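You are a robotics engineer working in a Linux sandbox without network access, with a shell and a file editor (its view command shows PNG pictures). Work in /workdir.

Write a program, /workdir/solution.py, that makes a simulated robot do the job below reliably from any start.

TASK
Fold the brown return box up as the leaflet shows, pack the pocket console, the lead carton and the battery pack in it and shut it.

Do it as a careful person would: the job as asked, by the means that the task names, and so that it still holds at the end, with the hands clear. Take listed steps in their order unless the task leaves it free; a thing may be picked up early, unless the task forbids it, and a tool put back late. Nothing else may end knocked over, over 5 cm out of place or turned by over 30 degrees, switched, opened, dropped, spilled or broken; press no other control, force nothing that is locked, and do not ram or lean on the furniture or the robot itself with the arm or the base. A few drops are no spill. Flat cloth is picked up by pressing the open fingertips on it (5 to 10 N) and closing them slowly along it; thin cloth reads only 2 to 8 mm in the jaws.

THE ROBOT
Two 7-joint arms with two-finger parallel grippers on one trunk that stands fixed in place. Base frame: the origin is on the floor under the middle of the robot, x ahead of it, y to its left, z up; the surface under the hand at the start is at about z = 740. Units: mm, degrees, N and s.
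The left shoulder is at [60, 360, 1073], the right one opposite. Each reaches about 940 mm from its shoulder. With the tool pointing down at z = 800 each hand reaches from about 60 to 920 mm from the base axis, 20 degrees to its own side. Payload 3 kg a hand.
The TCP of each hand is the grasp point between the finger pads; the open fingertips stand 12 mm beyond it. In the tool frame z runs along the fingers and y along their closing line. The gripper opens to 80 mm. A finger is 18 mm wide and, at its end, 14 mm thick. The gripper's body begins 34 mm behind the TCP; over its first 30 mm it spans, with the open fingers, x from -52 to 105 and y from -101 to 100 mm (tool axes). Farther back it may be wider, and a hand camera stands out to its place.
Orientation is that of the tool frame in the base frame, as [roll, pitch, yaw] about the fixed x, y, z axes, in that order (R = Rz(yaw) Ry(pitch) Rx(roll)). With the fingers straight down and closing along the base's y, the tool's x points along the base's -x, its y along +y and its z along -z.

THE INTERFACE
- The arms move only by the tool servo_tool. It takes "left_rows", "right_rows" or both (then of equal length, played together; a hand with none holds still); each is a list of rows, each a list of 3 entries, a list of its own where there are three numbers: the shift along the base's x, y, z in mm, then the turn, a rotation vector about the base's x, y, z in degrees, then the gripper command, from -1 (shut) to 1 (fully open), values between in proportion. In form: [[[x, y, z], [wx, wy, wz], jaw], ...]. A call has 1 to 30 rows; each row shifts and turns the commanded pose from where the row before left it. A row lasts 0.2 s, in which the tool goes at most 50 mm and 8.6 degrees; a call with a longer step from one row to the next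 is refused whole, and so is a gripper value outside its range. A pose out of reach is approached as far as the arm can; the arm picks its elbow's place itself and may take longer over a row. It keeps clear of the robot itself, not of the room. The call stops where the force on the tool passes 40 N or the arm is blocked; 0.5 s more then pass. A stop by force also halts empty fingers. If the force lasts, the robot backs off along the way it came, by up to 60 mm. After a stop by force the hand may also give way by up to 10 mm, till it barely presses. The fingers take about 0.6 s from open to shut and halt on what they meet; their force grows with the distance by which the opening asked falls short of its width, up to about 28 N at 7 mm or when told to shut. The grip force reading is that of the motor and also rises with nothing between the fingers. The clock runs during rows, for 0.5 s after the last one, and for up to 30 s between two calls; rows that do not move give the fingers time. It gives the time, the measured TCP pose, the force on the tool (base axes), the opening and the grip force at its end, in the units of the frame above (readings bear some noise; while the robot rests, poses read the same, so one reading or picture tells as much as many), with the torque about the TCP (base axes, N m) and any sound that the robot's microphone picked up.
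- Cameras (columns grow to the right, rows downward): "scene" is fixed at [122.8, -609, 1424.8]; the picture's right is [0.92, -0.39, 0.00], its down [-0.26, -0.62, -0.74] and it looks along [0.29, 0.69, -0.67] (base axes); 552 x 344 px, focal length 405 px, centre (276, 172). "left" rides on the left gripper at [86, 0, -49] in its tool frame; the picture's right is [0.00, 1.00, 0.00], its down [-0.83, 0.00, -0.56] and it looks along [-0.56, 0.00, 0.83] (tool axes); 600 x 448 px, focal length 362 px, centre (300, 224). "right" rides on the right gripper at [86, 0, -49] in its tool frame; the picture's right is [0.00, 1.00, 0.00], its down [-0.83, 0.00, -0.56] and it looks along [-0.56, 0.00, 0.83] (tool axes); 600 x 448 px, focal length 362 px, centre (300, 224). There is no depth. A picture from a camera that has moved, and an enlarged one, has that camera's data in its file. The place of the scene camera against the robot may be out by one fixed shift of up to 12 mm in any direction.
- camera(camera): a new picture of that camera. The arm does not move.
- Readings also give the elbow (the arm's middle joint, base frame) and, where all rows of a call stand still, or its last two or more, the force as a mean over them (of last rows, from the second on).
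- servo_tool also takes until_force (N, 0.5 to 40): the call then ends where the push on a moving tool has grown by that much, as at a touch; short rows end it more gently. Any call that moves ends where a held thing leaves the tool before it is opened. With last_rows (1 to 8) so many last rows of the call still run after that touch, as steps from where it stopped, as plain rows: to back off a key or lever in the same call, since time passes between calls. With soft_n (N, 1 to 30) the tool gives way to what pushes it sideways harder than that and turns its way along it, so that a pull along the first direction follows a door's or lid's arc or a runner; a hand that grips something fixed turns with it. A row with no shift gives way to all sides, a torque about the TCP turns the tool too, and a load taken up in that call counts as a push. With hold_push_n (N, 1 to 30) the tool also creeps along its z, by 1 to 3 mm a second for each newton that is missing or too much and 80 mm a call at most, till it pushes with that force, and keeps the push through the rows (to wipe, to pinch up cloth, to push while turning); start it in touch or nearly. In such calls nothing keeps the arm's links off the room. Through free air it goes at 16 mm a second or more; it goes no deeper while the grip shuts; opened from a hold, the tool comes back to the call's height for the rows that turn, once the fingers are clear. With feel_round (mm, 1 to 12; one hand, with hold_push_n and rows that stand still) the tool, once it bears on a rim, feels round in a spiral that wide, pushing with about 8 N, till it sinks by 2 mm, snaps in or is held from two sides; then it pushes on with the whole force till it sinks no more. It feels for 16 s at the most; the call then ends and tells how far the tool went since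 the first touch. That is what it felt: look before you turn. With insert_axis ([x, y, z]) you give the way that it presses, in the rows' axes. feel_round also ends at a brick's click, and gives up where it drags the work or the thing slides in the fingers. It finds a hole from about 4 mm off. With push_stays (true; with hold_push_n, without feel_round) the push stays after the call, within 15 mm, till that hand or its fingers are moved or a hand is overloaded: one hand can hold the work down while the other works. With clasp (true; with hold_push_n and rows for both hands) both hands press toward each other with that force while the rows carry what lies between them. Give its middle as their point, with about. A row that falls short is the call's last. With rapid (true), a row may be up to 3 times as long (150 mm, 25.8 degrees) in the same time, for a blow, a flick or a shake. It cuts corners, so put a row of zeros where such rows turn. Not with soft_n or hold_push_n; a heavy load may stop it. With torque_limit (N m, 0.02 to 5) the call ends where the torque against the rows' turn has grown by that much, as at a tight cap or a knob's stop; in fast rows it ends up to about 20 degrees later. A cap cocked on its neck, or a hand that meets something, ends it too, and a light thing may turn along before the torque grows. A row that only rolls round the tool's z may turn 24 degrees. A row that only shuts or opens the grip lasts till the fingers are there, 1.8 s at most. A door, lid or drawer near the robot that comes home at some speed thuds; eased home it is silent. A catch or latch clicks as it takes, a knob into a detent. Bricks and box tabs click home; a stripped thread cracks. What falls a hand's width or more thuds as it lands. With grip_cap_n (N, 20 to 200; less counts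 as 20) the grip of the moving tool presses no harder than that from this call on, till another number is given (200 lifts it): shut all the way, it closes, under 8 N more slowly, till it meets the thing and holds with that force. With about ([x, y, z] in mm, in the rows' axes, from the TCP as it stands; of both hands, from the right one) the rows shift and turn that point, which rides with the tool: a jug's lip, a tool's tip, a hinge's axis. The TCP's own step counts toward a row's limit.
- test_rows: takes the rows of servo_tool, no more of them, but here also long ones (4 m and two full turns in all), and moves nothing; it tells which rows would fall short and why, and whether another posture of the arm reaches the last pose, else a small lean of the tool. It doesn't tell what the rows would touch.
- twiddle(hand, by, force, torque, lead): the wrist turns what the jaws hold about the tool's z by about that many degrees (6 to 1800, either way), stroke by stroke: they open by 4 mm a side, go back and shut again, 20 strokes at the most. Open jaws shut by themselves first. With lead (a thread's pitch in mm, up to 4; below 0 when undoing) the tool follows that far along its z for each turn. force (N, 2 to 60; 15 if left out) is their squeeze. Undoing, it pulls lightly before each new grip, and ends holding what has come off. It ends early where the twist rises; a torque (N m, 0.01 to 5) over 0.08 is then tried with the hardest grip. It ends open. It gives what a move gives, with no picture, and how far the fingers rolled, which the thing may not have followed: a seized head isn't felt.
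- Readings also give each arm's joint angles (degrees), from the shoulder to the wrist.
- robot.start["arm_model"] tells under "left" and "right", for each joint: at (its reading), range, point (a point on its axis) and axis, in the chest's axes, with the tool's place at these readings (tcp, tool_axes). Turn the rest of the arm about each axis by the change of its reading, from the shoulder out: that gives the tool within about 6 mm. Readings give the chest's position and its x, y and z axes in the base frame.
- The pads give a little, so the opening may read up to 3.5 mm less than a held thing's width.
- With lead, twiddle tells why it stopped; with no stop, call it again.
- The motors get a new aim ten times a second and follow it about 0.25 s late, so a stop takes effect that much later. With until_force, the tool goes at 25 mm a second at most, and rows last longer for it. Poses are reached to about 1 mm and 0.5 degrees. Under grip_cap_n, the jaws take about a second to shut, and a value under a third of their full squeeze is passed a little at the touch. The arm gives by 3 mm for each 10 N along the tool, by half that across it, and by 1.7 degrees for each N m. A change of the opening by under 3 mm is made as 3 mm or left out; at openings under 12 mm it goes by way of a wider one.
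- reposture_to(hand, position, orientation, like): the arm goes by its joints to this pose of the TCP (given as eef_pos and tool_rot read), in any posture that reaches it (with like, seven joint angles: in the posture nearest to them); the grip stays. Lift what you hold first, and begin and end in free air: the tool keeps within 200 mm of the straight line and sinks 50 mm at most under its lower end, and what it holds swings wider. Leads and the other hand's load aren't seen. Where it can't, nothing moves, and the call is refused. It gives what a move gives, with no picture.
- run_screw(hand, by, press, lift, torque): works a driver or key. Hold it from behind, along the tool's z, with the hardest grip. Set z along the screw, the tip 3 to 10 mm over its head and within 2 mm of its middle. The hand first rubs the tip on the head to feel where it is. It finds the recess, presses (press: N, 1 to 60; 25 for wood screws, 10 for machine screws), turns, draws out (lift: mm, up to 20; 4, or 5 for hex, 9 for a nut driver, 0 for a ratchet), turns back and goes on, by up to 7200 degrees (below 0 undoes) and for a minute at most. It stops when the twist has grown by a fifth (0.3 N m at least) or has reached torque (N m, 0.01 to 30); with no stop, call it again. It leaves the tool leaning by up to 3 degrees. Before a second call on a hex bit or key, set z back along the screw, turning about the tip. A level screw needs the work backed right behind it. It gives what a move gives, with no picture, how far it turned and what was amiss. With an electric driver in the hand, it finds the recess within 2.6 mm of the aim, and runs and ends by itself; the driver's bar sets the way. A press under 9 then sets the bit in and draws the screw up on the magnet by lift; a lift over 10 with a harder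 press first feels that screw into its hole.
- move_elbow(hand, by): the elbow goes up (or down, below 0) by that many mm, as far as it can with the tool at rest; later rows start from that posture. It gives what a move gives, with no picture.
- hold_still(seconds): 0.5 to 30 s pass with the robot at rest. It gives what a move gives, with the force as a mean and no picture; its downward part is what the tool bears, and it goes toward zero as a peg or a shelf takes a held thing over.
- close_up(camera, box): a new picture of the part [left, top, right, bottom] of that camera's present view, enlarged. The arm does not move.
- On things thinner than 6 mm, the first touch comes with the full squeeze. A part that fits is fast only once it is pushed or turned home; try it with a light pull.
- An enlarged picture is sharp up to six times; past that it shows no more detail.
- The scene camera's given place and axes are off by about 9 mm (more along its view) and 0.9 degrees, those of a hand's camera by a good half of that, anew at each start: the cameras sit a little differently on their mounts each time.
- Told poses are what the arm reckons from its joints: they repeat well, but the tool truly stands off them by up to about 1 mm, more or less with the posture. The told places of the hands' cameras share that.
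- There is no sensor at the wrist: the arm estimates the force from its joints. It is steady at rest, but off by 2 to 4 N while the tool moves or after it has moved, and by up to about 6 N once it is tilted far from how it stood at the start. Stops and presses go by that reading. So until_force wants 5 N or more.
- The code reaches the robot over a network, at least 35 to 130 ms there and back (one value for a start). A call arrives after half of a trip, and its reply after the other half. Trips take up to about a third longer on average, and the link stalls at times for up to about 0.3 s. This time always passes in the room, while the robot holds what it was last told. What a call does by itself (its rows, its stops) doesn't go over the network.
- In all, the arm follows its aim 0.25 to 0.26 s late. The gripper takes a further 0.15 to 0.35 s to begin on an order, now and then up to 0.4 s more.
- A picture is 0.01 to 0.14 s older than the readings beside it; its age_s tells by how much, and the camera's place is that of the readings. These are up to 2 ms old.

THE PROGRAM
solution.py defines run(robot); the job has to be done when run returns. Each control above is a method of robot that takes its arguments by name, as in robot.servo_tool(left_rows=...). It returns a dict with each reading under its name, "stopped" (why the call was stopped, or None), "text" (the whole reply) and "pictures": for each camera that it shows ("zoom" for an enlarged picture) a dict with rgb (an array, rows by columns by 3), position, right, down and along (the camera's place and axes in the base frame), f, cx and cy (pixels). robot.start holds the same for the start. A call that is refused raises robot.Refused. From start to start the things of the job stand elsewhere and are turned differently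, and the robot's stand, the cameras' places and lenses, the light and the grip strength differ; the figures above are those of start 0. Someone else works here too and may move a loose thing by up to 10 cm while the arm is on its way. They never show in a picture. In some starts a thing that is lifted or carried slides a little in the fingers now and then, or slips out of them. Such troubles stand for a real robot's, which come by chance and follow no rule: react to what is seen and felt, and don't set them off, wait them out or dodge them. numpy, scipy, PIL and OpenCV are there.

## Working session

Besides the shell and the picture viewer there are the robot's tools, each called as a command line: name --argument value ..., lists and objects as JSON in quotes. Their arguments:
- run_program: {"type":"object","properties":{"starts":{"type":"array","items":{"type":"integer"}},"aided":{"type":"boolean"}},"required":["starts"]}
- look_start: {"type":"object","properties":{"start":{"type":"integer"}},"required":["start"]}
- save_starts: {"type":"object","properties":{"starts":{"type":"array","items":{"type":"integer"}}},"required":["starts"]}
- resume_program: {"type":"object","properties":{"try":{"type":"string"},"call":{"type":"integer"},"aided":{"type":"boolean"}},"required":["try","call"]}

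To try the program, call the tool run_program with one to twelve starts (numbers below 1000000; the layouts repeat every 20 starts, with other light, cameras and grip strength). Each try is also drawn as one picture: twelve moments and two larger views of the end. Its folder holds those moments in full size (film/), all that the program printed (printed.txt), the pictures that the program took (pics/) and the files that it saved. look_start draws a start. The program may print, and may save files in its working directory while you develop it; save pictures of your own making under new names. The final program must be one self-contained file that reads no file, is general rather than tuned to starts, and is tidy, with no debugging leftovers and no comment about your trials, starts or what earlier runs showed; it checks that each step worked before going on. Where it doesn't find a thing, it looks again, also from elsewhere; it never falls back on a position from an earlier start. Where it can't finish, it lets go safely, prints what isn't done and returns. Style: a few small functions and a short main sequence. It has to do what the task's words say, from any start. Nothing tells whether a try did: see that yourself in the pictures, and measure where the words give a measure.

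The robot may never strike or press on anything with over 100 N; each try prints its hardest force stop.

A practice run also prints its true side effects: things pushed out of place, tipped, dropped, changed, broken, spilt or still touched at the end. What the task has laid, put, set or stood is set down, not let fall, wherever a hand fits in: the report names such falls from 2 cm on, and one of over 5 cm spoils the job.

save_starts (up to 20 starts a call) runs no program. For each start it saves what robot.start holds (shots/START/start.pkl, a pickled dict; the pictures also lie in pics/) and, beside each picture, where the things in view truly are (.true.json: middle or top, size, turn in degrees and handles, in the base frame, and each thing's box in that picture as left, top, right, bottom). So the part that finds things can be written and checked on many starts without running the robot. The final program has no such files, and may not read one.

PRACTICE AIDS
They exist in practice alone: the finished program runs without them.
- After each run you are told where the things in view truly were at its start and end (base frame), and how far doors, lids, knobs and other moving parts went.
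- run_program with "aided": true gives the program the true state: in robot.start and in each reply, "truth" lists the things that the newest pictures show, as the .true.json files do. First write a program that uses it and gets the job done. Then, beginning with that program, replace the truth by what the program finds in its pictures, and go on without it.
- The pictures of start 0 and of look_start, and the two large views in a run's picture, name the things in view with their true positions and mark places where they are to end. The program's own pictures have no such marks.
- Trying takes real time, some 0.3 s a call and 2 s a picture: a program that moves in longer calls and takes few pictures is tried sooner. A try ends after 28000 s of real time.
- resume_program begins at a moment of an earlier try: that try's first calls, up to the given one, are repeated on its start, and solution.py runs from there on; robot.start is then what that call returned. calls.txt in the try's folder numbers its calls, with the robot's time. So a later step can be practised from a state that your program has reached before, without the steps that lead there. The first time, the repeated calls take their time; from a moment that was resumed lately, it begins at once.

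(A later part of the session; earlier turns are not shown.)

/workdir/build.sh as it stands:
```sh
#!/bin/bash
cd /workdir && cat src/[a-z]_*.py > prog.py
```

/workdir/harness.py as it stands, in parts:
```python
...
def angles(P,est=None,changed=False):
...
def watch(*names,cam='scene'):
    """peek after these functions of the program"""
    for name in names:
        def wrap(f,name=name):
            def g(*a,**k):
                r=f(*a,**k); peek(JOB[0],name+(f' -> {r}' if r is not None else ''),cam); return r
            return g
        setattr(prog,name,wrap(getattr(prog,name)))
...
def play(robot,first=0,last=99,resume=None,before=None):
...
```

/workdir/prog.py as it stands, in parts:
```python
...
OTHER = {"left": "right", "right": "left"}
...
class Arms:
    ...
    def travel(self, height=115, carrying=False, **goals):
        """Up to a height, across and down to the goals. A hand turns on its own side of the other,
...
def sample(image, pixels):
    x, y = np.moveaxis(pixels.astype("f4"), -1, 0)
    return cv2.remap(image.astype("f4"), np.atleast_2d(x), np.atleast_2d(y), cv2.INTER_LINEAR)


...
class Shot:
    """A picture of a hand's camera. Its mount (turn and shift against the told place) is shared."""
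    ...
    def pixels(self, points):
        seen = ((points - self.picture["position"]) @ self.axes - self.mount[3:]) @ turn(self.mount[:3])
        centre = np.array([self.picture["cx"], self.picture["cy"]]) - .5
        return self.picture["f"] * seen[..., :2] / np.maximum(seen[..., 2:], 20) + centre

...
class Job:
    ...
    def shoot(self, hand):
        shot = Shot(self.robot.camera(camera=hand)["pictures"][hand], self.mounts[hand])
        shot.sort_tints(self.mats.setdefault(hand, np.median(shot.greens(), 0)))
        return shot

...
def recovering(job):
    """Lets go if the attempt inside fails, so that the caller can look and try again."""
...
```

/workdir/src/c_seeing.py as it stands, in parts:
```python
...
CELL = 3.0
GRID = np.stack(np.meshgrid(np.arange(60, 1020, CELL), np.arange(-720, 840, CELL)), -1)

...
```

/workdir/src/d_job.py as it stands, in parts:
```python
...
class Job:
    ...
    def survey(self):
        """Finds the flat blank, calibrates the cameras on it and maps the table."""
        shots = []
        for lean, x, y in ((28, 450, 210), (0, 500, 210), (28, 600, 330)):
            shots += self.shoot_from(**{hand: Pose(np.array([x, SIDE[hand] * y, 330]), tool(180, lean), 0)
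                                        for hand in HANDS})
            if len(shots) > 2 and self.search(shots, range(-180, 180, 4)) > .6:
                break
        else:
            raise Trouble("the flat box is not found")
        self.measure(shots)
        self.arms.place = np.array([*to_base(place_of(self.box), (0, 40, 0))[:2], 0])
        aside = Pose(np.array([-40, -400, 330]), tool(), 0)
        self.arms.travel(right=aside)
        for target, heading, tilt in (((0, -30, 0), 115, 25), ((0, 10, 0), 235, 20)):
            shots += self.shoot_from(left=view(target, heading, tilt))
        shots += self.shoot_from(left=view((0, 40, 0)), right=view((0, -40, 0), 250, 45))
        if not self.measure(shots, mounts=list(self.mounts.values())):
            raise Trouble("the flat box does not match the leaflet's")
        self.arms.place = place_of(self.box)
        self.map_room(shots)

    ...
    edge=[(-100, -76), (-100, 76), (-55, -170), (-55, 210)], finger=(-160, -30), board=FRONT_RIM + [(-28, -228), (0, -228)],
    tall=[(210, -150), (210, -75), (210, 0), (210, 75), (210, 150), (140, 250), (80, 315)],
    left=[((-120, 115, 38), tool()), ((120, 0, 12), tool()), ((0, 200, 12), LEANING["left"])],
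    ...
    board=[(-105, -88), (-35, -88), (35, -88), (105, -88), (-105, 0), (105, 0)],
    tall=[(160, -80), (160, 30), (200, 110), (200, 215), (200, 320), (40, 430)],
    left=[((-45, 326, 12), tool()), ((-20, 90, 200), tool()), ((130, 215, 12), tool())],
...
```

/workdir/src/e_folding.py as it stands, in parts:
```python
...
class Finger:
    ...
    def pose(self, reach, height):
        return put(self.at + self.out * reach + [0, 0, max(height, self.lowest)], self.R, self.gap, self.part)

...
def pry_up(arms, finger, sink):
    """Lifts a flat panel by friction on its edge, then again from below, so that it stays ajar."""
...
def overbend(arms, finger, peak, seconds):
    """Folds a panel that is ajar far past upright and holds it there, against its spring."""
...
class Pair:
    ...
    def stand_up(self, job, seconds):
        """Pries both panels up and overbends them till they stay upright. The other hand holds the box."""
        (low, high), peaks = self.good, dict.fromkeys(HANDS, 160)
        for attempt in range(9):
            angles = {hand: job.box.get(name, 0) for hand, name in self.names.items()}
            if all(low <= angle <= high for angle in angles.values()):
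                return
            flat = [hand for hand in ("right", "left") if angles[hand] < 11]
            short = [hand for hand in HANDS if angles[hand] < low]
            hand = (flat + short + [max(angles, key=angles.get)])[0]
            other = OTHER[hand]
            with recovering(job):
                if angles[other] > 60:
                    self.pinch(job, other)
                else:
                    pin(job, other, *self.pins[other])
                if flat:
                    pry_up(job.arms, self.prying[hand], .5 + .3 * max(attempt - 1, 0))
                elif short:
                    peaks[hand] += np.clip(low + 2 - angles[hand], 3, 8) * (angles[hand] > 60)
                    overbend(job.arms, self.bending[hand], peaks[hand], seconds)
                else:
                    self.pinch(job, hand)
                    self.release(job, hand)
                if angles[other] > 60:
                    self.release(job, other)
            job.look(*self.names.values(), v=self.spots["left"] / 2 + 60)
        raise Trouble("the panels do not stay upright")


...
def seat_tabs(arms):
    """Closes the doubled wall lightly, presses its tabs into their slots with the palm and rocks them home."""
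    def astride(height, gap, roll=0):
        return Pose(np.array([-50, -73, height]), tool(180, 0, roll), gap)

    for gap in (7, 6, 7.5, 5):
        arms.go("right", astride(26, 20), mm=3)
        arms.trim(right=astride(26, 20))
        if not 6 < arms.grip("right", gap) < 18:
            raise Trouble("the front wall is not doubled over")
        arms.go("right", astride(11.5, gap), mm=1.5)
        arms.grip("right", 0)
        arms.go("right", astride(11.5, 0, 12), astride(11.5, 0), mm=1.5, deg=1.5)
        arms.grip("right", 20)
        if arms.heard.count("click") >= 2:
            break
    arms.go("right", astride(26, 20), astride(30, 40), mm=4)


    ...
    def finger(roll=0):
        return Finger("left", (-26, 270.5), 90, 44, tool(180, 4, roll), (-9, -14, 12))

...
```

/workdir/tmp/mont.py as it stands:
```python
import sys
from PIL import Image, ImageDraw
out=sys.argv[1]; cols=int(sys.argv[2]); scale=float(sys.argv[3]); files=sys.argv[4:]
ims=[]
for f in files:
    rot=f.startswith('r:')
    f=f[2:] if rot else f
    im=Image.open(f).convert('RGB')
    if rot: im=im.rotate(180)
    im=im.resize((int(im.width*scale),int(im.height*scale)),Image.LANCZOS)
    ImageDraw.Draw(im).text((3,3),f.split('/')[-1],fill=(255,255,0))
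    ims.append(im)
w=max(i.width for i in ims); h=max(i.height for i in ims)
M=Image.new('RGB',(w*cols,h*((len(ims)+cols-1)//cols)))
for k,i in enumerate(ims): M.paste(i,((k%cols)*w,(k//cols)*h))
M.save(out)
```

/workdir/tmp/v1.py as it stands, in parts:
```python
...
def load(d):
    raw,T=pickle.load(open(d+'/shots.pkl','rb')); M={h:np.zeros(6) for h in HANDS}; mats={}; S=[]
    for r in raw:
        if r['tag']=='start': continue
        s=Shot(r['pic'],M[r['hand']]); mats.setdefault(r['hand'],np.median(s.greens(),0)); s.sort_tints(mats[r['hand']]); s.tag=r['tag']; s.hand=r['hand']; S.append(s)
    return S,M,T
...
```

View /workdir/tmp/m.png

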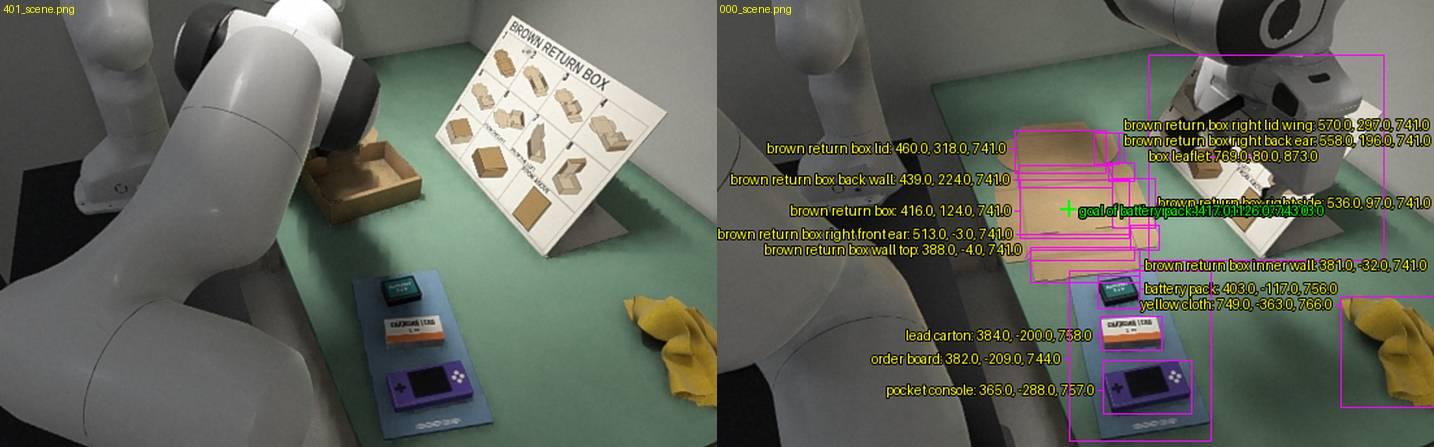

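```bash
cd /workdir && python3 - <<'E'
import json,numpy as np,cv2,pickle,glob
from prog import *
# ortho views of the scene camera for several layouts, left end of the table
tiles=[]
for st in (0,1,2,3,5,8):
    s=pickle.load(open(f'shots/{st}/start.pkl','rb')); p=s['pictures']['scene']; sh=Shot(p,np.zeros(6))
    G=np.stack(np.meshgrid(np.arange(100,1400,6.),np.arange(1300,-300,-6.)),-1)
    px=sh.pixels(np.dstack([G,np.full(G.shape[:2],740)]))
    im=np.dstack([sample(p['rgb'][...,c],px) for c in (2,1,0)]).astype('u1').copy()
    for y in range(-200,1300,200): cv2.putText(im,str(y),(0,int((1300-y)/6)+3),0,.35,(0,255,255)); cv2.line(im,(28,int((1300-y)/6)),(36,int((1300-y)/6)),(0,255,255))
    for x in range(400,1400,200): cv2.putText(im,str(x),(int((x-100)/6)-10,10),0,.35,(0,255,255))
    cv2.putText(im,f's{st}',(180,255),0,.5,(255,255,255))
    tiles.append(im)
cv2.imwrite('tmp/m.png',np.hstack(tiles))
E
sed -n '285,290p' runs/085_start0/calls.txt; ls runs/085_start0/film
```

```text
285 568.2 s servo_tool
286 569.0 s servo_tool
287 572.9 s servo_tool
288 574.1 s servo_tool
289 575.1 s servo_tool
290 576.7 s servo_tool
00_0s.png
01_38s.png
02_63s.png
03_106s.png
04_137s.png
05_193s.png
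06_244s.png
07_342s.png
08_423s.png
09_565s.png
10_669s.png
11_709s.png
```

View /workdir/tmp/m.png

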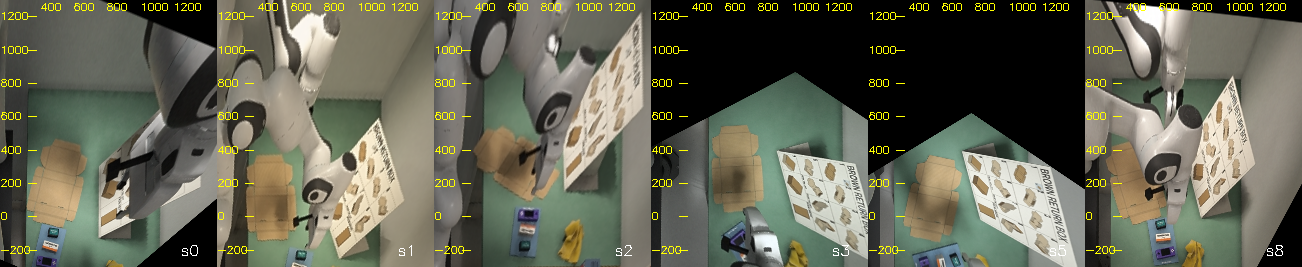

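```bash
cd /workdir && cat > tmp/ed.py <<'E'
def sub(p,a,b,n=1):
    p='/workdir/src/'+p if not p.startswith('/') and '/' not in p and p[1]=='_' else p
    s=open(p).read(); assert s.count(a)>=1,(p,a); open(p,'w').write(s.replace(a,b) if n==0 else s.replace(a,b,n))
E
python3 - <<'E'
import sys; sys.path.insert(0,'/workdir/tmp')
from ed import sub
sub('c_seeing.py','np.arange(-720, 840, CELL)','np.arange(-720, 960, CELL)')
sub('d_job.py','(((0, -30, 0), 115, 25), ((0, 10, 0), 235, 20))','(((0, -30, 0), 115, 25), ((0, 10, 0), 235, 20), ((0, 290, 0), 265, 42))')
sub('d_job.py','(140, 250), (80, 315)],','(140, 250), (80, 315), (60, 430)],')
sub('d_job.py','(200, 320), (40, 430)],','(200, 320), (40, 430), (40, 560)],')
sub('e_folding.py','''            other = OTHER[hand]
            with recovering(job):
                if angles[other] > 60:
''','''            other, finger = OTHER[hand], (self.prying if flat else self.bending)[hand]
            with recovering(job):
                if hand == "left":
                    job.arms.travel(left=finger.pose(self.length + 8, 90))
                if angles[other] > 60:
''')
sub('e_folding.py','pry_up(job.arms, self.prying[hand], ','pry_up(job.arms, finger, ')
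sub('e_folding.py','overbend(job.arms, self.bending[hand], ','overbend(job.arms, finger, ')
sub('e_folding.py','''astride(11.5, gap), mm=1.5)''','''astride(10, gap), mm=1.5)''')
sub('e_folding.py','''astride(11.5, 0, 12), astride(11.5, 0), mm''','''astride(10.5, 0, 12), astride(10.5, 0), mm''')
E
./build.sh; cat > solution.py <<'E'
import sys; sys.path.insert(0,'/workdir')
from harness import *
import harness
def run(robot):
    watch('seat_tabs')
    play(robot)
E
```

```text
(no output)
```

run_program --starts '[0,1,2,3]' --aided true

```text
start 0: the program ran to its end; ended at 1149 s after 559 calls; force stops 0; side effects: none; picture: runs/086_start0/film.png
truly, at the start (base frame, mm): brown return box middle [416.0, 124.0, 741.0], turned -13.0 degrees; pocket console middle [365.0, -288.0, 757.0], turned -9.0 degrees; brown return box inside top [417.0, 126.0, 743.0], turned -13.0 degrees; lead carton middle [384.0, -200.0, 758.0], turned -16.0 degrees; battery pack middle [403.0, -117.0, 756.0], turned -6.0 degrees; box leaflet middle [769.0, 80.0, 873.0], turned -90.0 degrees; order board middle [382.0, -209.0, 744.0], turned -12.0 degrees; brown return box right back ear middle [558.0, 196.0, 741.0], turned to 0.0 degrees (shut 90.0, open 0.0); brown return box right lid wing middle [570.0, 297.0, 741.0], turned to 0.0 degrees (shut 90.0, open 0.0); brown return box right side middle [536.0, 97.0, 741.0], turned to 0.0 degrees (shut 90.0, open 0.0); brown return box back wall middle [439.0, 224.0, 741.0], turned to -0.0 degrees (shut 90.0, open 0.0); brown return box lid middle [460.0, 318.0, 741.0], turned to 0.0 degrees (shut 90.0, open 0.0); brown return box inner wall middle [381.0, -32.0, 741.0], turned to -0.0 degrees (shut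 90.0, open 0.0); brown return box right front ear middle [513.0, -3.0, 741.0], turned to -0.0 degrees (shut 90.0, open 0.0); brown return box wall top middle [388.0, -4.0, 741.0], turned to -0.0 degrees (shut 90.0, open 0.0); yellow cloth middle [749.0, -363.0, 766.0], its own corners [[750.0, -381.0, 741.0], [741.0, -258.0, 741.0], [727.0, -443.0, 755.0], [770.0, -477.0, 741.0]], 20% lying open
truly, at the end (base frame, mm): brown return box middle [457.0, 180.0, 741.0], turned 11.0 degrees; brown return box wall top middle [471.0, 108.0, 793.0], turned to 83.9 degrees (shut 90.0, open 0.0); brown return box lid middle [456.0, 187.0, 792.0], turned to 92.8 degrees (shut 90.0, open 0.0); brown return box front wall middle [471.0, 105.0, 767.0], turned to 89.5 degrees (shut 90.0, open 0.0); brown return box inner wall middle [470.0, 112.0, 768.0], turned to 95.3 degrees (shut 90.0, open 0.0); brown return box lid flap middle [469.0, 116.0, 770.0], turned to 86.9 degrees (shut 90.0, open 0.0); brown return box back wall middle [443.0, 257.0, 767.0], turned to 87.6 degrees (shut 90.0, open 0.0); brown return box left lid wing middle [366.0, 167.0, 772.0], turned to 90.4 degrees (shut 90.0, open 0.0); brown return box right lid wing middle [547.0, 201.0, 772.0], turned to 90.0 degrees (shut 90.0, open 0.0); brown return box left side middle [362.0, 162.0, 767.0], turned to 89.3 degrees (shut 90.0, open 0.0); brown return box right side middle [552.0, 198.0, 767.0], turned to 89.3 degrees (shut 90.0, open 0.0); order board middle [382.0, -209.0, 744.0], turned -12.0 degrees; box leaflet middle [773.0, 79.0, 873.0], turned -90.0 degrees
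truly, parts that move: brown return box right back ear turns from 90 (shut) to 0 (open) degrees: 0 at the start, -54.9 to 144.9 on the way, 89.6 at the end; brown return box right lid wing turns from 90 (shut) to 0 (open) degrees: 0 at the start, 0 to 157.5 on the way, 90 at the end; brown return box right side turns from 90 (shut) to 0 (open) degrees: 0 at the start, 0 to 154.2 on the way, 89.3 at the end; brown return box back wall turns from 90 (shut) to 0 (open) degrees: -0 at the start, -1 to 90.5 on the way, 87.6 at the end; brown return box lid turns from 90 (shut) to 0 (open) degrees: 0 at the start, -0.4 to 92.8 on the way, 92.8 at the end; brown return box inner wall turns from 90 (shut) to 0 (open) degrees: -0 at the start, -0 to 109.6 on the way, 95.3 at the end; brown return box right front ear turns from 90 (shut) to 0 (open) degrees: -0 at the start, -57.1 to 145 on the way, 89.6 at the end; brown return box wall top turns from 90 (shut) to 0 (open) degrees: -0 at the start, -0.1 to 83.9 on the way, 83.9 at the end

start 1: the program ran to its end; ended at 1005 s after 496 calls; force stops 0; side effects: none; picture: runs/086_start1/film.png
truly, at the start (base frame, mm): brown return box middle [436.0, 36.0, 741.0], turned 3.0 degrees; pocket console middle [572.0, -422.0, 757.0], turned -9.0 degrees; brown return box inside top [436.0, 38.0, 743.0], turned 3.0 degrees; lead carton middle [590.0, -334.0, 758.0], turned -16.0 degrees; battery pack middle [608.0, -251.0, 756.0], turned -6.0 degrees; order board middle [588.0, -344.0, 744.0], turned -12.0 degrees; brown return box back wall middle [431.0, 139.0, 741.0], turned to -0.0 degrees (shut 90.0, open 0.0); brown return box left side middle [314.0, 30.0, 741.0], turned to -0.0 degrees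 (shut 90.0, open 0.0); brown return box front wall middle [441.0, -66.0, 741.0], turned to -0.0 degrees (shut 90.0, open 0.0); brown return box left back ear middle [309.0, 132.0, 741.0], turned to 0.0 degrees (shut 90.0, open 0.0); brown return box wall top middle [443.0, -95.0, 741.0], turned to -0.0 degrees (shut 90.0, open 0.0); brown return box left front ear middle [319.0, -72.0, 741.0], turned to -0.0 degrees (shut 90.0, open 0.0); brown return box right side middle [558.0, 43.0, 741.0], turned to 0.0 degrees (shut 90.0, open 0.0); brown return box inner wall middle [444.0, -123.0, 741.0], turned to -0.0 degrees (shut 90.0, open 0.0); brown return box right back ear middle [553.0, 144.0, 741.0], turned to 0.0 degrees (shut 90.0, open 0.0); brown return box right front ear middle [563.0, -60.0, 741.0], turned to -0.0 degrees (shut 90.0, open 0.0)
truly, at the end (base frame, mm): brown return box middle [439.0, 40.0, 741.0], turned 5.0 degrees; pocket console middle [402.0, 33.0, 752.0], turned 96.0 degrees; brown return box inside top [439.0, 42.0, 743.0], turned 5.0 degrees; lead carton middle [476.0, 71.0, 753.0], turned 6.0 degrees; battery pack middle [481.0, 13.0, 751.0], turned 96.0 degrees; brown return box wall top middle [447.0, -33.0, 793.0], turned to 89.4 degrees (shut 90.0, open 0.0); brown return box front wall middle [447.0, -37.0, 767.0], turned to 89.4 degrees (shut 90.0, open 0.0); brown return box inner wall middle [446.0, -30.0, 767.0], turned to 89.8 degrees (shut 90.0, open 0.0); brown return box left front ear middle [379.0, -40.0, 767.0], turned to 89.6 degrees (shut 90.0, open 0.0); brown return box left lid wing middle [333.0, 197.0, 832.0], turned to 92.2 degrees (shut 90.0, open 0.0); brown return box right lid wing middle [515.0, 214.0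, 832.0], turned to 90.3 degrees (shut 90.0, open 0.0); brown return box lid middle [423.0, 214.0, 814.0], turned to -0.1 degrees (shut 90.0, open 0.0); brown return box lid flap middle [417.0, 277.0, 877.0], turned to 39.7 degrees (shut 90.0, open 0.0); brown return box left back ear middle [364.0, 109.0, 767.0], turned to 84.8 degrees (shut 90.0, open 0.0); brown return box right back ear middle [500.0, 122.0, 767.0], turned to 84.9 degrees (shut 90.0, open 0.0); brown return box left side middle [343.0, 31.0, 767.0], turned to 89.2 degrees (shut 90.0, open 0.0)
truly, parts that move: brown return box back wall turns from 90 (shut) to 0 (open) degrees: -0 at the start, -1.6 to 83.4 on the way, 36.5 at the end; brown return box left side turns from 90 (shut) to 0 (open) degrees: -0 at the start, -0 to 148 on the way, 89.2 at the end; brown return box front wall turns from 90 (shut) to 0 (open) degrees: -0 at the start, -0.7 to 90.5 on the way, 89.4 at the end; brown return box left back ear turns from 90 (shut) to 0 (open) degrees: 0 at the start, -27.8 to 145.4 on the way, 84.8 at the end; brown return box wall top turns from 90 (shut) to 0 (open) degrees: -0 at the start, -0.2 to 89.4 on the way, 89.4 at the end; brown return box left front ear turns from 90 (shut) to 0 (open) degrees: -0 at the start, -27.8 to 145.2 on the way, 89.6 at the end; brown return box right side turns from 90 (shut) to 0 (open) degrees: 0 at the start, 0 to 154.2 on the way, 89.2 at the end; brown return box inner wall turns from 90 (shut) to 0 (open) degrees: -0 at the start, -0 to 110.7 on the way, 89.8 at the end

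start 2: the program ran to its end; ended at 1105 s after 552 calls; force stops 0; side effects: none; picture: runs/086_start2/film.png
truly, at the start (base frame, mm): brown return box middle [587.0, 222.0, 741.0], turned 57.0 degrees; pocket console middle [600.0, -65.0, 757.0], turned 177.0 degrees; brown return box inside top [586.0, 223.0, 743.0], turned 57.0 degrees; lead carton middle [591.0, -155.0, 758.0], turned 170.0 degrees; battery pack middle [581.0, -239.0, 756.0], turned 180.0 degrees; brown return box back wall middle [502.0, 278.0, 741.0], turned to -0.0 degrees (shut 90.0, open 0.0); brown return box lid middle [421.0, 331.0, 741.0], turned to -0.0 degrees (shut 90.0, open 0.0); brown return box right back ear middle [569.0, 380.0, 741.0], turned to 0.0 degrees (shut 90.0, open 0.0); brown return box left back ear middle [435.0, 176.0, 741.0], turned to 0.0 degrees (shut 90.0, open 0.0); order board middle [592.0, -145.0, 744.0], turned 174.0 degrees; brown return box right lid wing middle [479.0, 426.0, 741.0], turned to 0.0 degrees (shut 90.0, open 0.0); brown return box left lid wing middle [357.0, 240.0, 741.0], turned to 0.0 degrees (shut 90.0, open 0.0); brown return box right side middle [654.0, 324.0, 741.0], turned to -0.0 degrees (shut 90.0, open 0.0); brown return box left side middle [520.0, 120.0, 741.0], turned to 0.0 degrees (shut 90.0, open 0.0); brown return box lid flap middle [343.0, 382.0, 741.0], turned to 0.0 degrees (shut 90.0, open 0.0); brown return box front wall middle [673.0, 166.0, 741.0], turned to -0.0 degrees (shut 90.0, open 0.0)
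truly, at the end (base frame, mm): brown return box middle [482.0, 147.0, 741.0], turned 6.0 degrees; brown return box wall top middle [490.0, 73.0, 793.0], turned to 80.9 degrees (shut 90.0, open 0.0); brown return box lid middle [482.0, 154.0, 791.0], turned to 93.2 degrees (shut 90.0, open 0.0); brown return box front wall middle [490.0, 70.0, 767.0], turned to 89.5 degrees (shut 90.0, open 0.0); brown return box inner wall middle [489.0, 77.0, 768.0], turned to 98.2 degrees (shut 90.0, open 0.0); brown return box lid flap middle [489.0, 82.0, 769.0], turned to 86.6 degrees (shut 90.0, open 0.0); order board middle [592.0, -145.0, 744.0], turned 174.0 degrees; brown return box back wall middle [475.0, 224.0, 767.0], turned to 87.6 degrees (shut 90.0, open 0.0); brown return box left lid wing middle [391.0, 141.0, 772.0], turned to 90.5 degrees (shut 90.0, open 0.0); brown return box left side middle [386.0, 137.0, 767.0], turned to 89.4 degrees (shut 90.0, open 0.0); brown return box right side middle [579.0, 156.0, 767.0], turned to 89.4 degrees (shut 90.0, open 0.0); yellow cloth middle [849.0, -214.0, 766.0], its own corners [[850.0, -232.0, 741.0], [841.0, -108.0, 741.0], [827.0, -293.0, 755.0], [870.0, -327.0, 741.0]], 20% lying open
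truly, parts that move: brown return box back wall turns from 90 (shut) to 0 (open) degrees: -0 at the start, -1.9 to 90.5 on the way, 87.6 at the end; brown return box lid turns from 90 (shut) to 0 (open) degrees: -0 at the start, -0.3 to 93.2 on the way, 93.2 at the end; brown return box right back ear turns from 90 (shut) to 0 (open) degrees: 0 at the start, -55.8 to 144.5 on the way, 89.7 at the end; brown return box left back ear turns from 90 (shut) to 0 (open) degrees: 0 at the start, -22.8 to 145.4 on the way, 89.7 at the end; brown return box right lid wing turns from 90 (shut) to 0 (open) degrees: 0 at the start, 0 to 157 on the way, 90 at the end; brown return box left lid wing turns from 90 (shut) to 0 (open) degrees: 0 at the start, 0 to 154.8 on the way, 90.5 at the end; brown return box right side turns from 90 (shut) to 0 (open) degrees: -0 at the start, -0 to 154.1 on the way, 89.4 at the end; brown return box left side turns from 90 (shut) to 0 (open) degrees: 0 at the start, 0 to 146 on the way, 89.4 at the end

start 3: the program ran to its end; ended at 1042 s after 553 calls; force stops 0; side effects: none; picture: runs/086_start3/film.png
truly, at the start (base frame, mm): brown return box middle [619.0, 244.0, 741.0], turned 4.0 degrees; pocket console middle [619.0, -87.0, 757.0], turned -141.0 degrees; brown return box inside top [619.0, 246.0, 743.0], turned 4.0 degrees; lead carton middle [671.0, -160.0, 758.0], turned -148.0 degrees; battery pack middle [721.0, -229.0, 756.0], turned -138.0 degrees; brown return box left side middle [497.0, 236.0, 741.0], turned to 0.0 degrees (shut 90.0, open 0.0); brown return box left front ear middle [504.0, 134.0, 741.0], turned to -0.0 degrees (shut 90.0, open 0.0); brown return box left back ear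 middle [491.0, 338.0, 741.0], turned to 0.0 degrees (shut 90.0, open 0.0); brown return box front wall middle [626.0, 142.0, 741.0], turned to -0.0 degrees (shut 90.0, open 0.0); brown return box back wall middle [613.0, 346.0, 741.0], turned to -0.0 degrees (shut 90.0, open 0.0); order board middle [665.0, -152.0, 744.0], turned -144.0 degrees; brown return box wall top middle [628.0, 113.0, 741.0], turned to -0.0 degrees (shut 90.0, open 0.0); brown return box inner wall middle [630.0, 85.0, 741.0], turned to -0.0 degrees (shut 90.0, open 0.0); brown return box right side middle [741.0, 252.0, 741.0], turned to 0.0 degrees (shut 90.0, open 0.0); brown return box left lid wing middle [495.0, 439.0, 741.0], turned to 0.0 degrees (shut 90.0, open 0.0); brown return box lid middle [607.0, 443.0, 741.0], turned to 0.0 degrees (shut 90.0, open 0.0)
truly, at the end (base frame, mm): brown return box middle [581.0, 96.0, 741.0], turned 10.0 degrees; pocket console middle [549.0, 90.0, 752.0], turned -80.0 degrees; brown return box inside top [581.0, 98.0, 743.0], turned 10.0 degrees; lead carton middle [620.0, 128.0, 753.0], turned -170.0 degrees; brown return box right back ear middle [636.0, 183.0, 768.0], turned to 83.8 degrees (shut 90.0, open 0.0); brown return box right side middle [677.0, 112.0, 767.0], turned to 88.6 degrees (shut 90.0, open 0.0); brown return box back wall middle [565.0, 192.0, 756.0], turned to 35.0 degrees (shut 90.0, open 0.0); brown return box wall top middle [594.0, 23.0, 793.0], turned to 79.6 degrees (shut 90.0, open 0.0); brown return box inner wall middle [593.0, 27.0, 769.0], turned to 99.5 degrees (shut 90.0, open 0.0); brown return box left back ear middle [501.0, 159.0, 768.0], turned to 84.1 degrees (shut 90.0, open 0.0); brown return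 box front wall middle [594.0, 20.0, 767.0], turned to 89.5 degrees (shut 90.0, open 0.0); brown return box left side middle [486.0, 79.0, 767.0], turned to 88.8 degrees (shut 90.0, open 0.0); brown return box left front ear middle [527.0, 12.0, 768.0], turned to 89.6 degrees (shut 90.0, open 0.0); brown return box lid middle [551.0, 271.0, 811.0], turned to -0.4 degrees (shut 90.0, open 0.0); brown return box right lid wing middle [643.0, 278.0, 829.0], turned to 89.5 degrees (shut 90.0, open 0.0); brown return box lid flap middle [540.0, 334.0, 872.0], turned to 39.1 degrees (shut 90.0, open 0.0)
truly, parts that move: brown return box left side turns from 90 (shut) to 0 (open) degrees: 0 at the start, 0 to 146.2 on the way, 88.8 at the end; brown return box left front ear turns from 90 (shut) to 0 (open) degrees: -0 at the start, -23.1 to 144.9 on the way, 89.6 at the end; brown return box left back ear turns from 90 (shut) to 0 (open) degrees: 0 at the start, -23.4 to 145.2 on the way, 84.1 at the end; brown return box front wall turns from 90 (shut) to 0 (open) degrees: -0 at the start, -0.3 to 90 on the way, 89.5 at the end; brown return box back wall turns from 90 (shut) to 0 (open) degrees: -0 at the start, -1.2 to 83.5 on the way, 35 at the end; brown return box wall top turns from 90 (shut) to 0 (open) degrees: -0 at the start, -0.1 to 81 on the way, 79.6 at the end; brown return box inner wall turns from 90 (shut) to 0 (open) degrees: -0 at the start, -0 to 109.3 on the way, 99.5 at the end; brown return box right side turns from 90 (shut) to 0 (open) degrees: 0 at the start, 0 to 153.5 on the way, 88.6 at the end
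```

```bash
cd /workdir && ./ll 4
```

```text
#### 086_start0
|=0 @0|#20 t27 survey (416,124,-13) F4 
=1 @20|#29 t49  (461,288,-14) F11 
=2 @29|#49 t86  (463,289,-14) F21 ns=32|#70 t124  (464,291,-13) F21 ns=17 fs=33|#88 t162  (465,293,-13) F21 fs=91|#105 t203  (464,291,-12) F17 ns=87
=3 @105|#126 t253  (465,293,-12) F18 |#144 t302  (465,294,-12) F16 
=4 @144|#161 t336  (467,296,-12) F24 top=31(14)| #183 heard: click, click <seat_tabs:847>|#186 seat_tabs l:(0,68,25) F(-1,0,0) o28 r:(-50,-73,29) F(2,-0,-2) o40 fs=89 nfe=90 ffe=90 front=90 top=80 inner=99 (2,2)|#191 t397  (470,299,-11) F29 
=5 @191|#201 t418  (445,167,4) err[0.4 1.7 0.6] F3 
=6 @201|#234 t485  (448,166,4) F24 flap=54
=7 @234|#254 t524  (451,167,4) F23 |#278 t575  (450,169,5) F21 |#302 t624  (451,169,5) F23 fw=33(30)|#323 t678  (451,169,5) F25 fw=93|#341 t719  (452,168,6) F15 nw=91 fw=90
=8 @341|#364 t769  (453,168,6) F25 back=38 flap=40(43)
=9 @364|#369 t774  (453,169,5) err[0.7 2.  0.5] F3 |#386 t809  (452,169,5) err[0.3 1.7 0.5] F7 |#404 t848  (454,174,7) err[0.1 2.5 0.1] F8 |#431 t894  (455,178,8) err[0.3 2.7 0.4] F6 |  #439 locate lead ca None None|  #449 locate lead ca None None|  #456 locate lead ca None None|  #463 locate lead ca None None|#478 t981  (457,182,10) err[0.5 2.4 0.5] F4 |  #491 locate lead ca None None|  #499 locate lead ca None None| #508 right SHORT (row 20: the arm would meet the other arm; short by 6.0 mm and 0.0 degrees) <pack:1028/pick:992>| J (10,-24,-5,149,2,69,15) (43,47,12,90,-11,45,51)|PRINT Looking again: the right hand fell short|#516 t1047  (457,182,10) err[0.5 2.4 0.5] F3 |#534 t1082  (457,182,10) err[0.5 2.2 0.5] F4 back=36(38)
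=10 @534|#559 t1148  (458,183,11) err[ 0.9  2.7 -0.5] F21 ns=89 top=84(88) inner=95(92) back=88 lid=93(87) flap=87
=11 @559|
#### 086_start1
|=0 @0|#19 t26 survey (436,36,3) F3 
=1 @19|#28 t44  (438,37,-3) F14 
=2 @28|#50 t83  (442,37,-3) F22 ns=30|#71 t121  (441,38,-2) F28 ns=20 fs=3|#92 t159  (442,39,-2) F20 fs=34|#110 t196  (442,39,-2) F23 fs=91|#129 t241  (443,38,-1) F17 ns=87
=3 @129|#149 t289  (444,38,-1) F17 |#168 t341  (445,38,-1) F22 
=4 @168|#185 t375  (448,38,-2) F27 ns=85(88) top=32(21)| #202 r:left-tool <seat_tabs:842/trim:249>| #206 heard: click, click <seat_tabs:846/grip:269>|#210 seat_tabs l:(0,68,26) F(-2,1,0) o28 r:(-49,-73,29) F(1,-2,-1) o40 ns=89 fs=89 nfe=90 ffe=90 front=89 top=86 inner=93 (3,2)|#215 t438  (452,40,-1) F34 
=5 @215|#226 t458  (433,38,3) F4 
=6 @226|#257 t524  (436,37,4) err[ 1.8 -0.8  0.7] F21 flap=55
=7 @257|#279 t564  (440,37,4) F26 |#302 t612  (439,38,5) F19 fw=32(28)|#321 t662  (439,38,4) F22 fw=94|#338 t702  (440,37,5) F15 nw=92 fw=90
=8 @338|#359 t751  (440,37,5) F24 top=89 inner=90 back=37 flap=40
=9 @359|#363 t755  (440,38,5) F4 |#379 t790  (440,38,5) F4 |#396 t825  (441,40,6) err[2.1 0.  0.8] F4 | #405 r:left-tool <pack:1029/set_down:1002>|PRINT Looking again: a move was stopped: stopped in row 7 (right hand): the held thing left the |#413 t853  (441,40,6) err[2.1 0.  0.8] F3 |#430 t885  (441,40,6) err[ 2.3 -0.1  0.8] F3 |PRINT Looking again: the fingers met something beside the lead carton|#449 t916  (441,40,6) err[ 2.1 -0.   0.8] F4 
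=10 @449| #457 the left forearm leant on something, up to 43 N l:the arm was blocked <shut:1105/swing_lid_over:1065>|PRINT Looking again: a move was stopped: stopped in row 3 (left hand): the arm was blocked; the |#467 t955  (441,40,6) err[ 2.2 -0.1  0.7] F22 back=36(27) lid=-0(15) flap=40(55)|#477 t972  (441,40,6) err[2.1 0.1 0.7] F5 back=36(27) lid=-0(15) flap=40(55)|#486 t988  (441,40,6) err[2.3 0.  0.7] F4 back=36(27) lid=-0(15) flap=40(55)|#496 t1005  (441,40,6) err[ 2.2 -0.2  0.7] F3 back=36(27) lid=-0(15) flap=40(55)|FAILED the lid does not stay shut|
#### 086_start2
|=0 @0|#21 t26 survey (588,222,57) F4 
=1 @21|#30 t47  (576,217,13) F9 |#38 t63  (558,220,1) F8 |#47 t80  (544,222,-3) F9 
=2 @47|#66 t115  (548,223,-2) F17 ns=9|#86 t152  (549,224,-2) F20 ns=33|#108 t190  (549,224,-2) F22 ns=24 fs=34|#125 t226  (549,224,-2) F22 fs=91|#142 t268  (549,224,-2) F16 ns=86
=3 @142|#162 t318  (550,224,-2) F14 |#181 t367  (550,224,-2) F14 
=4 @181|#198 t400  (553,226,-2) F21 ns=83(87) top=30(16)| #213 r:left-tool <>| #220 heard: click, click <seat_tabs:847>|#223 seat_tabs l:(1,68,24) F(0,-1,-1) o28 r:(-51,-73,29) F(-0,-1,-1) o40 ns=89 fs=89 nfe=90 ffe=90 front=90 top=80 inner=99 (1,2)|#228 t461  (557,228,-1) err[ 1.8 -0.   0.5] F30 
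=5 @228|#238 t481  (475,147,3) err[ 1.8 -0.1  0.2] F4 
=6 @238| #246 the left forearm leant on something, up to 18 N r:the arm was blocked (hand on something outside) <fold_flap:882/pry_up:674/catch_edge:661>|PRINT Looking again: a move was stopped: stopped in row 10 (right hand): the arm was blocked (ha|#255 t517  (476,148,3) err[1.8 0.1 0.3] F24 |#284 t577  (478,148,4) err[ 2.3 -0.4  0.7] F19 flap=56
=7 @284|#306 t616  (481,148,4) F19 |#330 t664  (481,149,4) err[ 2.  -0.1  0.3] F22 fw=34(31)|#350 t714  (481,149,4) err[ 2.  -0.3  0.2] F21 fw=92|#367 t754  (483,148,5) err[ 2.  -0.3  0.6] F11 nw=91 fw=90
=8 @367|#389 t802  (482,146,5) err[ 2.3 -0.4  0.5] F24 back=38 flap=40
=9 @389|#393 t806  (482,146,4) err[ 2.2 -0.   0.4] F2 |#410 t839  (482,146,4) err[2.  0.2 0.4] F7 |#426 t870  (483,148,5) err[1.8 0.2 0.1] F4 |#446 t906  (484,151,6) err[2.3 0.6 0.5] F3 |#463 t939  (484,151,6) err[2.1 0.6 0.5] F4 back=35|#486 t977  (484,150,6) err[2.1 0.4 0.6] F7 |PRINT Looking again: the fingers met something beside the lead carton|#505 t1007  (484,151,6) err[2.  0.5 0.5] F4 |PRINT Looking again: the fingers met something beside the lead carton|#526 t1041  (484,151,6) err[2.  0.6 0.5] F5 
=10 @526|#552 t1105  (485,147,6) err[ 2.7 -0.  -0.3] F21 back=88 lid=93 flap=87
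=11 @552|
#### 086_start3
|=0 @0|#20 t26 survey (621,244,4) F3 
=1 @20|#28 t42  (590,218,-8) F9 |#36 t59  (584,217,-10) F10 |#45 t75  (581,218,-11) F9 
=2 @45|#67 t112  (585,218,-10) F22 ns=30|#89 t151  (585,220,-10) F21 ns=21 fs=34|#107 t188  (587,221,-10) F21 fs=90|#125 t229  (587,221,-10) F15 ns=86
=3 @125|#146 t276  (588,222,-9) F14 |#167 t327  (590,222,-9) F13 
=4 @167|#184 t360  (592,223,-10) F24 top=31(20)| #206 heard: click, click <seat_tabs:847>|#209 seat_tabs l:(0,68,23) F(-1,2,-1) o28 r:(-50,-73,29) F(-0,-0,1) o40 ns=89 nfe=90 ffe=90 front=90 top=81 inner=98 (1,2)|#214 t422  (596,224,-9) err[ 2.  -0.7  0.5] F27 
=5 @214|#223 t442  (565,86,7) err[2.3 0.5 0.5] F3 
=6 @223|#254 t501  (569,86,7) err[ 2.7 -0.3  0.1] F23 flap=55
=7 @254|#274 t538  (571,87,7) err[ 3.  -0.5  0. ] F23 nw=32(29)|#301 t588  (571,88,7) err[2.4 0.3 0.3] F22 nw=32(28) fw=34|#322 t637  (572,88,7) err[2.5 0.2 0.4] F20 fw=93|#339 t676  (574,88,8) err[ 2.9 -0.2  0.8] F12 nw=92 fw=90
=8 @339|#360 t723  (574,86,7) err[2.6 0.3 0.3] F19 back=37(31) lid=0(5) flap=39(43)
=9 @360|#364 t727  (573,87,7) err[2.  0.6 0.3] F2 back=37(31) lid=0(5)|#383 t760  (573,86,7) err[2.2 0.5 0.3] F5 lid=0(5)|#400 t792  (574,88,8) err[ 2.2  0.4 -0.1] F7 lid=0(5)|#423 t831  (576,89,8) err[ 2.4  0.4 -0.1] F3 lid=-0(5)| #428 heard: thud <pack:1028/pick:990>|  #429 locate lead ca None None|#446 t871  (577,91,8) err[3.1 0.6 0.3] F3 lid=-0(5)|#468 t906  (579,91,8) err[2.5 0.1 0.2] F3 lid=-0(5)|#487 t938  (579,93,9) err[ 2.2  0.6 -0.1] F3 lid=-0(5) flap=39(43)|#512 t975  (581,94,9) err[2.6 0.5 0.1] F3 lid=-0(5) flap=39(43)|#532 t1009  (582,96,10) err[2.5 0.7 0. ] F3 lid=-0(5) flap=39(43)|FAILED not all three things lie in the box|
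```

```bash
cd /workdir && for s in 0 1 2 3; do echo $s $(ls runs/086_start$s/pics/*.png | xargs -n1 basename | tail -42 | sed 's/.png//; s/_left/l/; s/_right/r/; s/_scene/s/' | tr '\n' ' '); done; awk '$4=="camera"{printf "%s ",$1}' runs/086_start3/calls.txt | tr ' ' '\n' | tail -42 | tr '\n' ' '
```

```text
0 460r 463r 465r 468r 472r 482l 483r 485r 488r 491r 494r 498r 502r 504r 506r 509r 511r 513r 516r 518r 520r 531l 532r 534r 537r 540r 542r 545r 548r 550r 553r 556r 559r 562l 570l 571r 574r 576r 589l 590r 615l 616r
1 300r 323l 324r 347l 348r 368l 369r 386l 387r 408l 409r 412l 413r 415r 417r 429l 430r 432r 434r 447l 448r 450r 452r 464l 465r 467r 469r 482l 483r 485r 488r 491r 502l 503r 520l 521r 531l 532r 540l 541r 550l 551r
2 398r 415l 416r 438l 439r 442l 443r 445r 448r 460l 461r 463r 465r 476l 477r 480r 483r 486r 497l 498r 500r 502r 515l 516r 518r 522r 525r 528r 539l 540r 542r 545r 548r 558l 559r 561r 566r 569r 580l 581r 607l 608r
3 420r 433l 434r 437r 439r 450l 451r 454r 458r 461r 463r 474l 475r 478r 481r 484r 486r 498l 499r 502r 505r 508r 521l 522r 525r 528r 541l 542r 545r 548r 551r 553r 566l 567r 571r 576r 587l 588r 591r 594r 597r 599r
370 382 383 386 388 399 400 403 406 409 411 422 423 426 429 431 433 445 446 449 452 455 467 468 471 474 486 487 490 493 496 498 511 512 516 520 531 532 535 538 541 543 
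```

```bash
cd /workdir && python3 tmp/mont.py tmp/m.png 4 0.62 $(for n in 450_left 454_right 458_right 461_right 463_right 474_left 478_right 481_right 484_right 486_right 498_left 587_left; do echo runs/086_start3/pics/$n.png; done)
```

```text
(no output)
```

View /workdir/tmp/m.png

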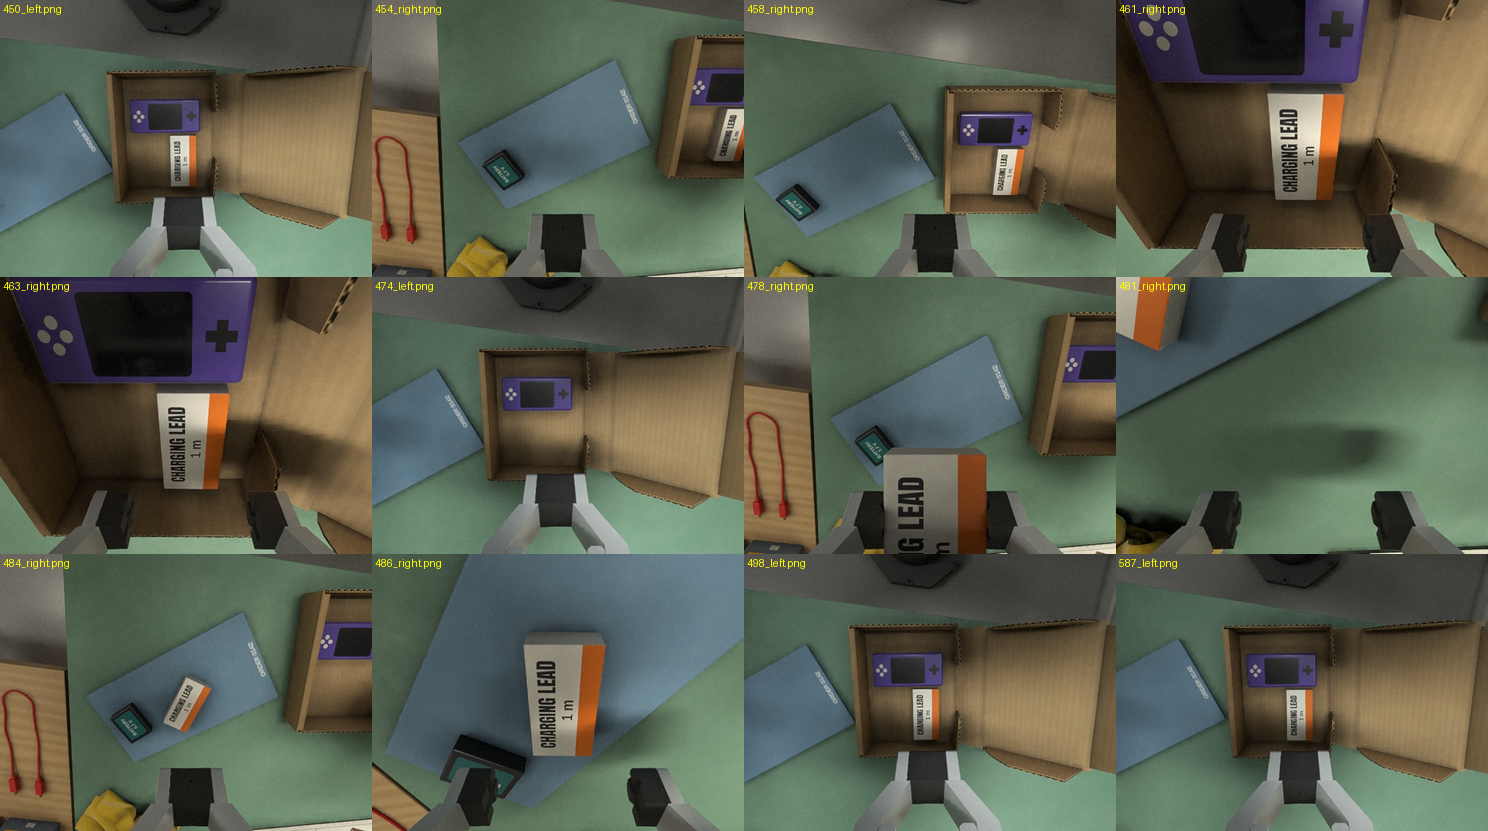

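```bash
cd /workdir && cat tmp/ov.py; sed -n '990p;992p;1002p;1065p;661p' prog.py
```

```text
"""ov.py run job_k pics... : loads saved pictures as shots"""
import sys,pickle,json; sys.path.insert(0,'/workdir')
from prog import *
from PIL import Image
np.set_printoptions(precision=1,suppress=True,linewidth=200)
def jobof(run,k):
    saved=pickle.load(open(f'/workdir/runs/{run}/job{k}.pkl','rb')); j=Job.__new__(Job); j.__dict__.update(saved); return j
def shot(j,run,name):
    d=json.load(open(f'/workdir/runs/{run}/pics/{name}.json')); hand=name.split('_')[1]
    pic={k:np.array(v) if isinstance(v,list) else v for k,v in d.items()}; pic['rgb']=np.array(Image.open(f'/workdir/runs/{run}/pics/{name}.png').convert('RGB'))
    s=Shot(pic,j.mounts[hand]); s.sort_tints(j.mats[hand]); return s
def draw(s,solids,look=None):
    im=s.picture['rgb'].copy()
    for so in solids:
        cv2.polylines(im,[np.round(s.pixels(so[1])*8).astype('i4')],True,(255,0,0),1,cv2.LINE_AA,3)
    if look is not None:
        for p in s.edges(solids,look,4)[1]: cv2.circle(im,tuple(np.round(p).astype(int)),1,(0,255,255),-1)
    return im
def save(ims,cols=2,f=1):
    while len(ims)%cols: ims.append(ims[0]*0)
    im=np.vstack([np.hstack(ims[i:i+cols]) for i in range(0,len(ims),cols)])
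    Image.fromarray(cv2.resize(im,None,fx=f,fy=f,interpolation=cv2.INTER_AREA)).save('/workdir/tmp/m.png')
    arms.travel(height=80, **{hand: finger.pose(length + 8, 15)})
        arms.travel(height=130, right=raised(grasp, 85))
    arms.go("right", raised(grasp, 48), mm=15)
    arms.travel(height=84, carrying=True, right=raised(shifted(pose, gap=0), 84))
    arms.go("left", first, mm=25)
```

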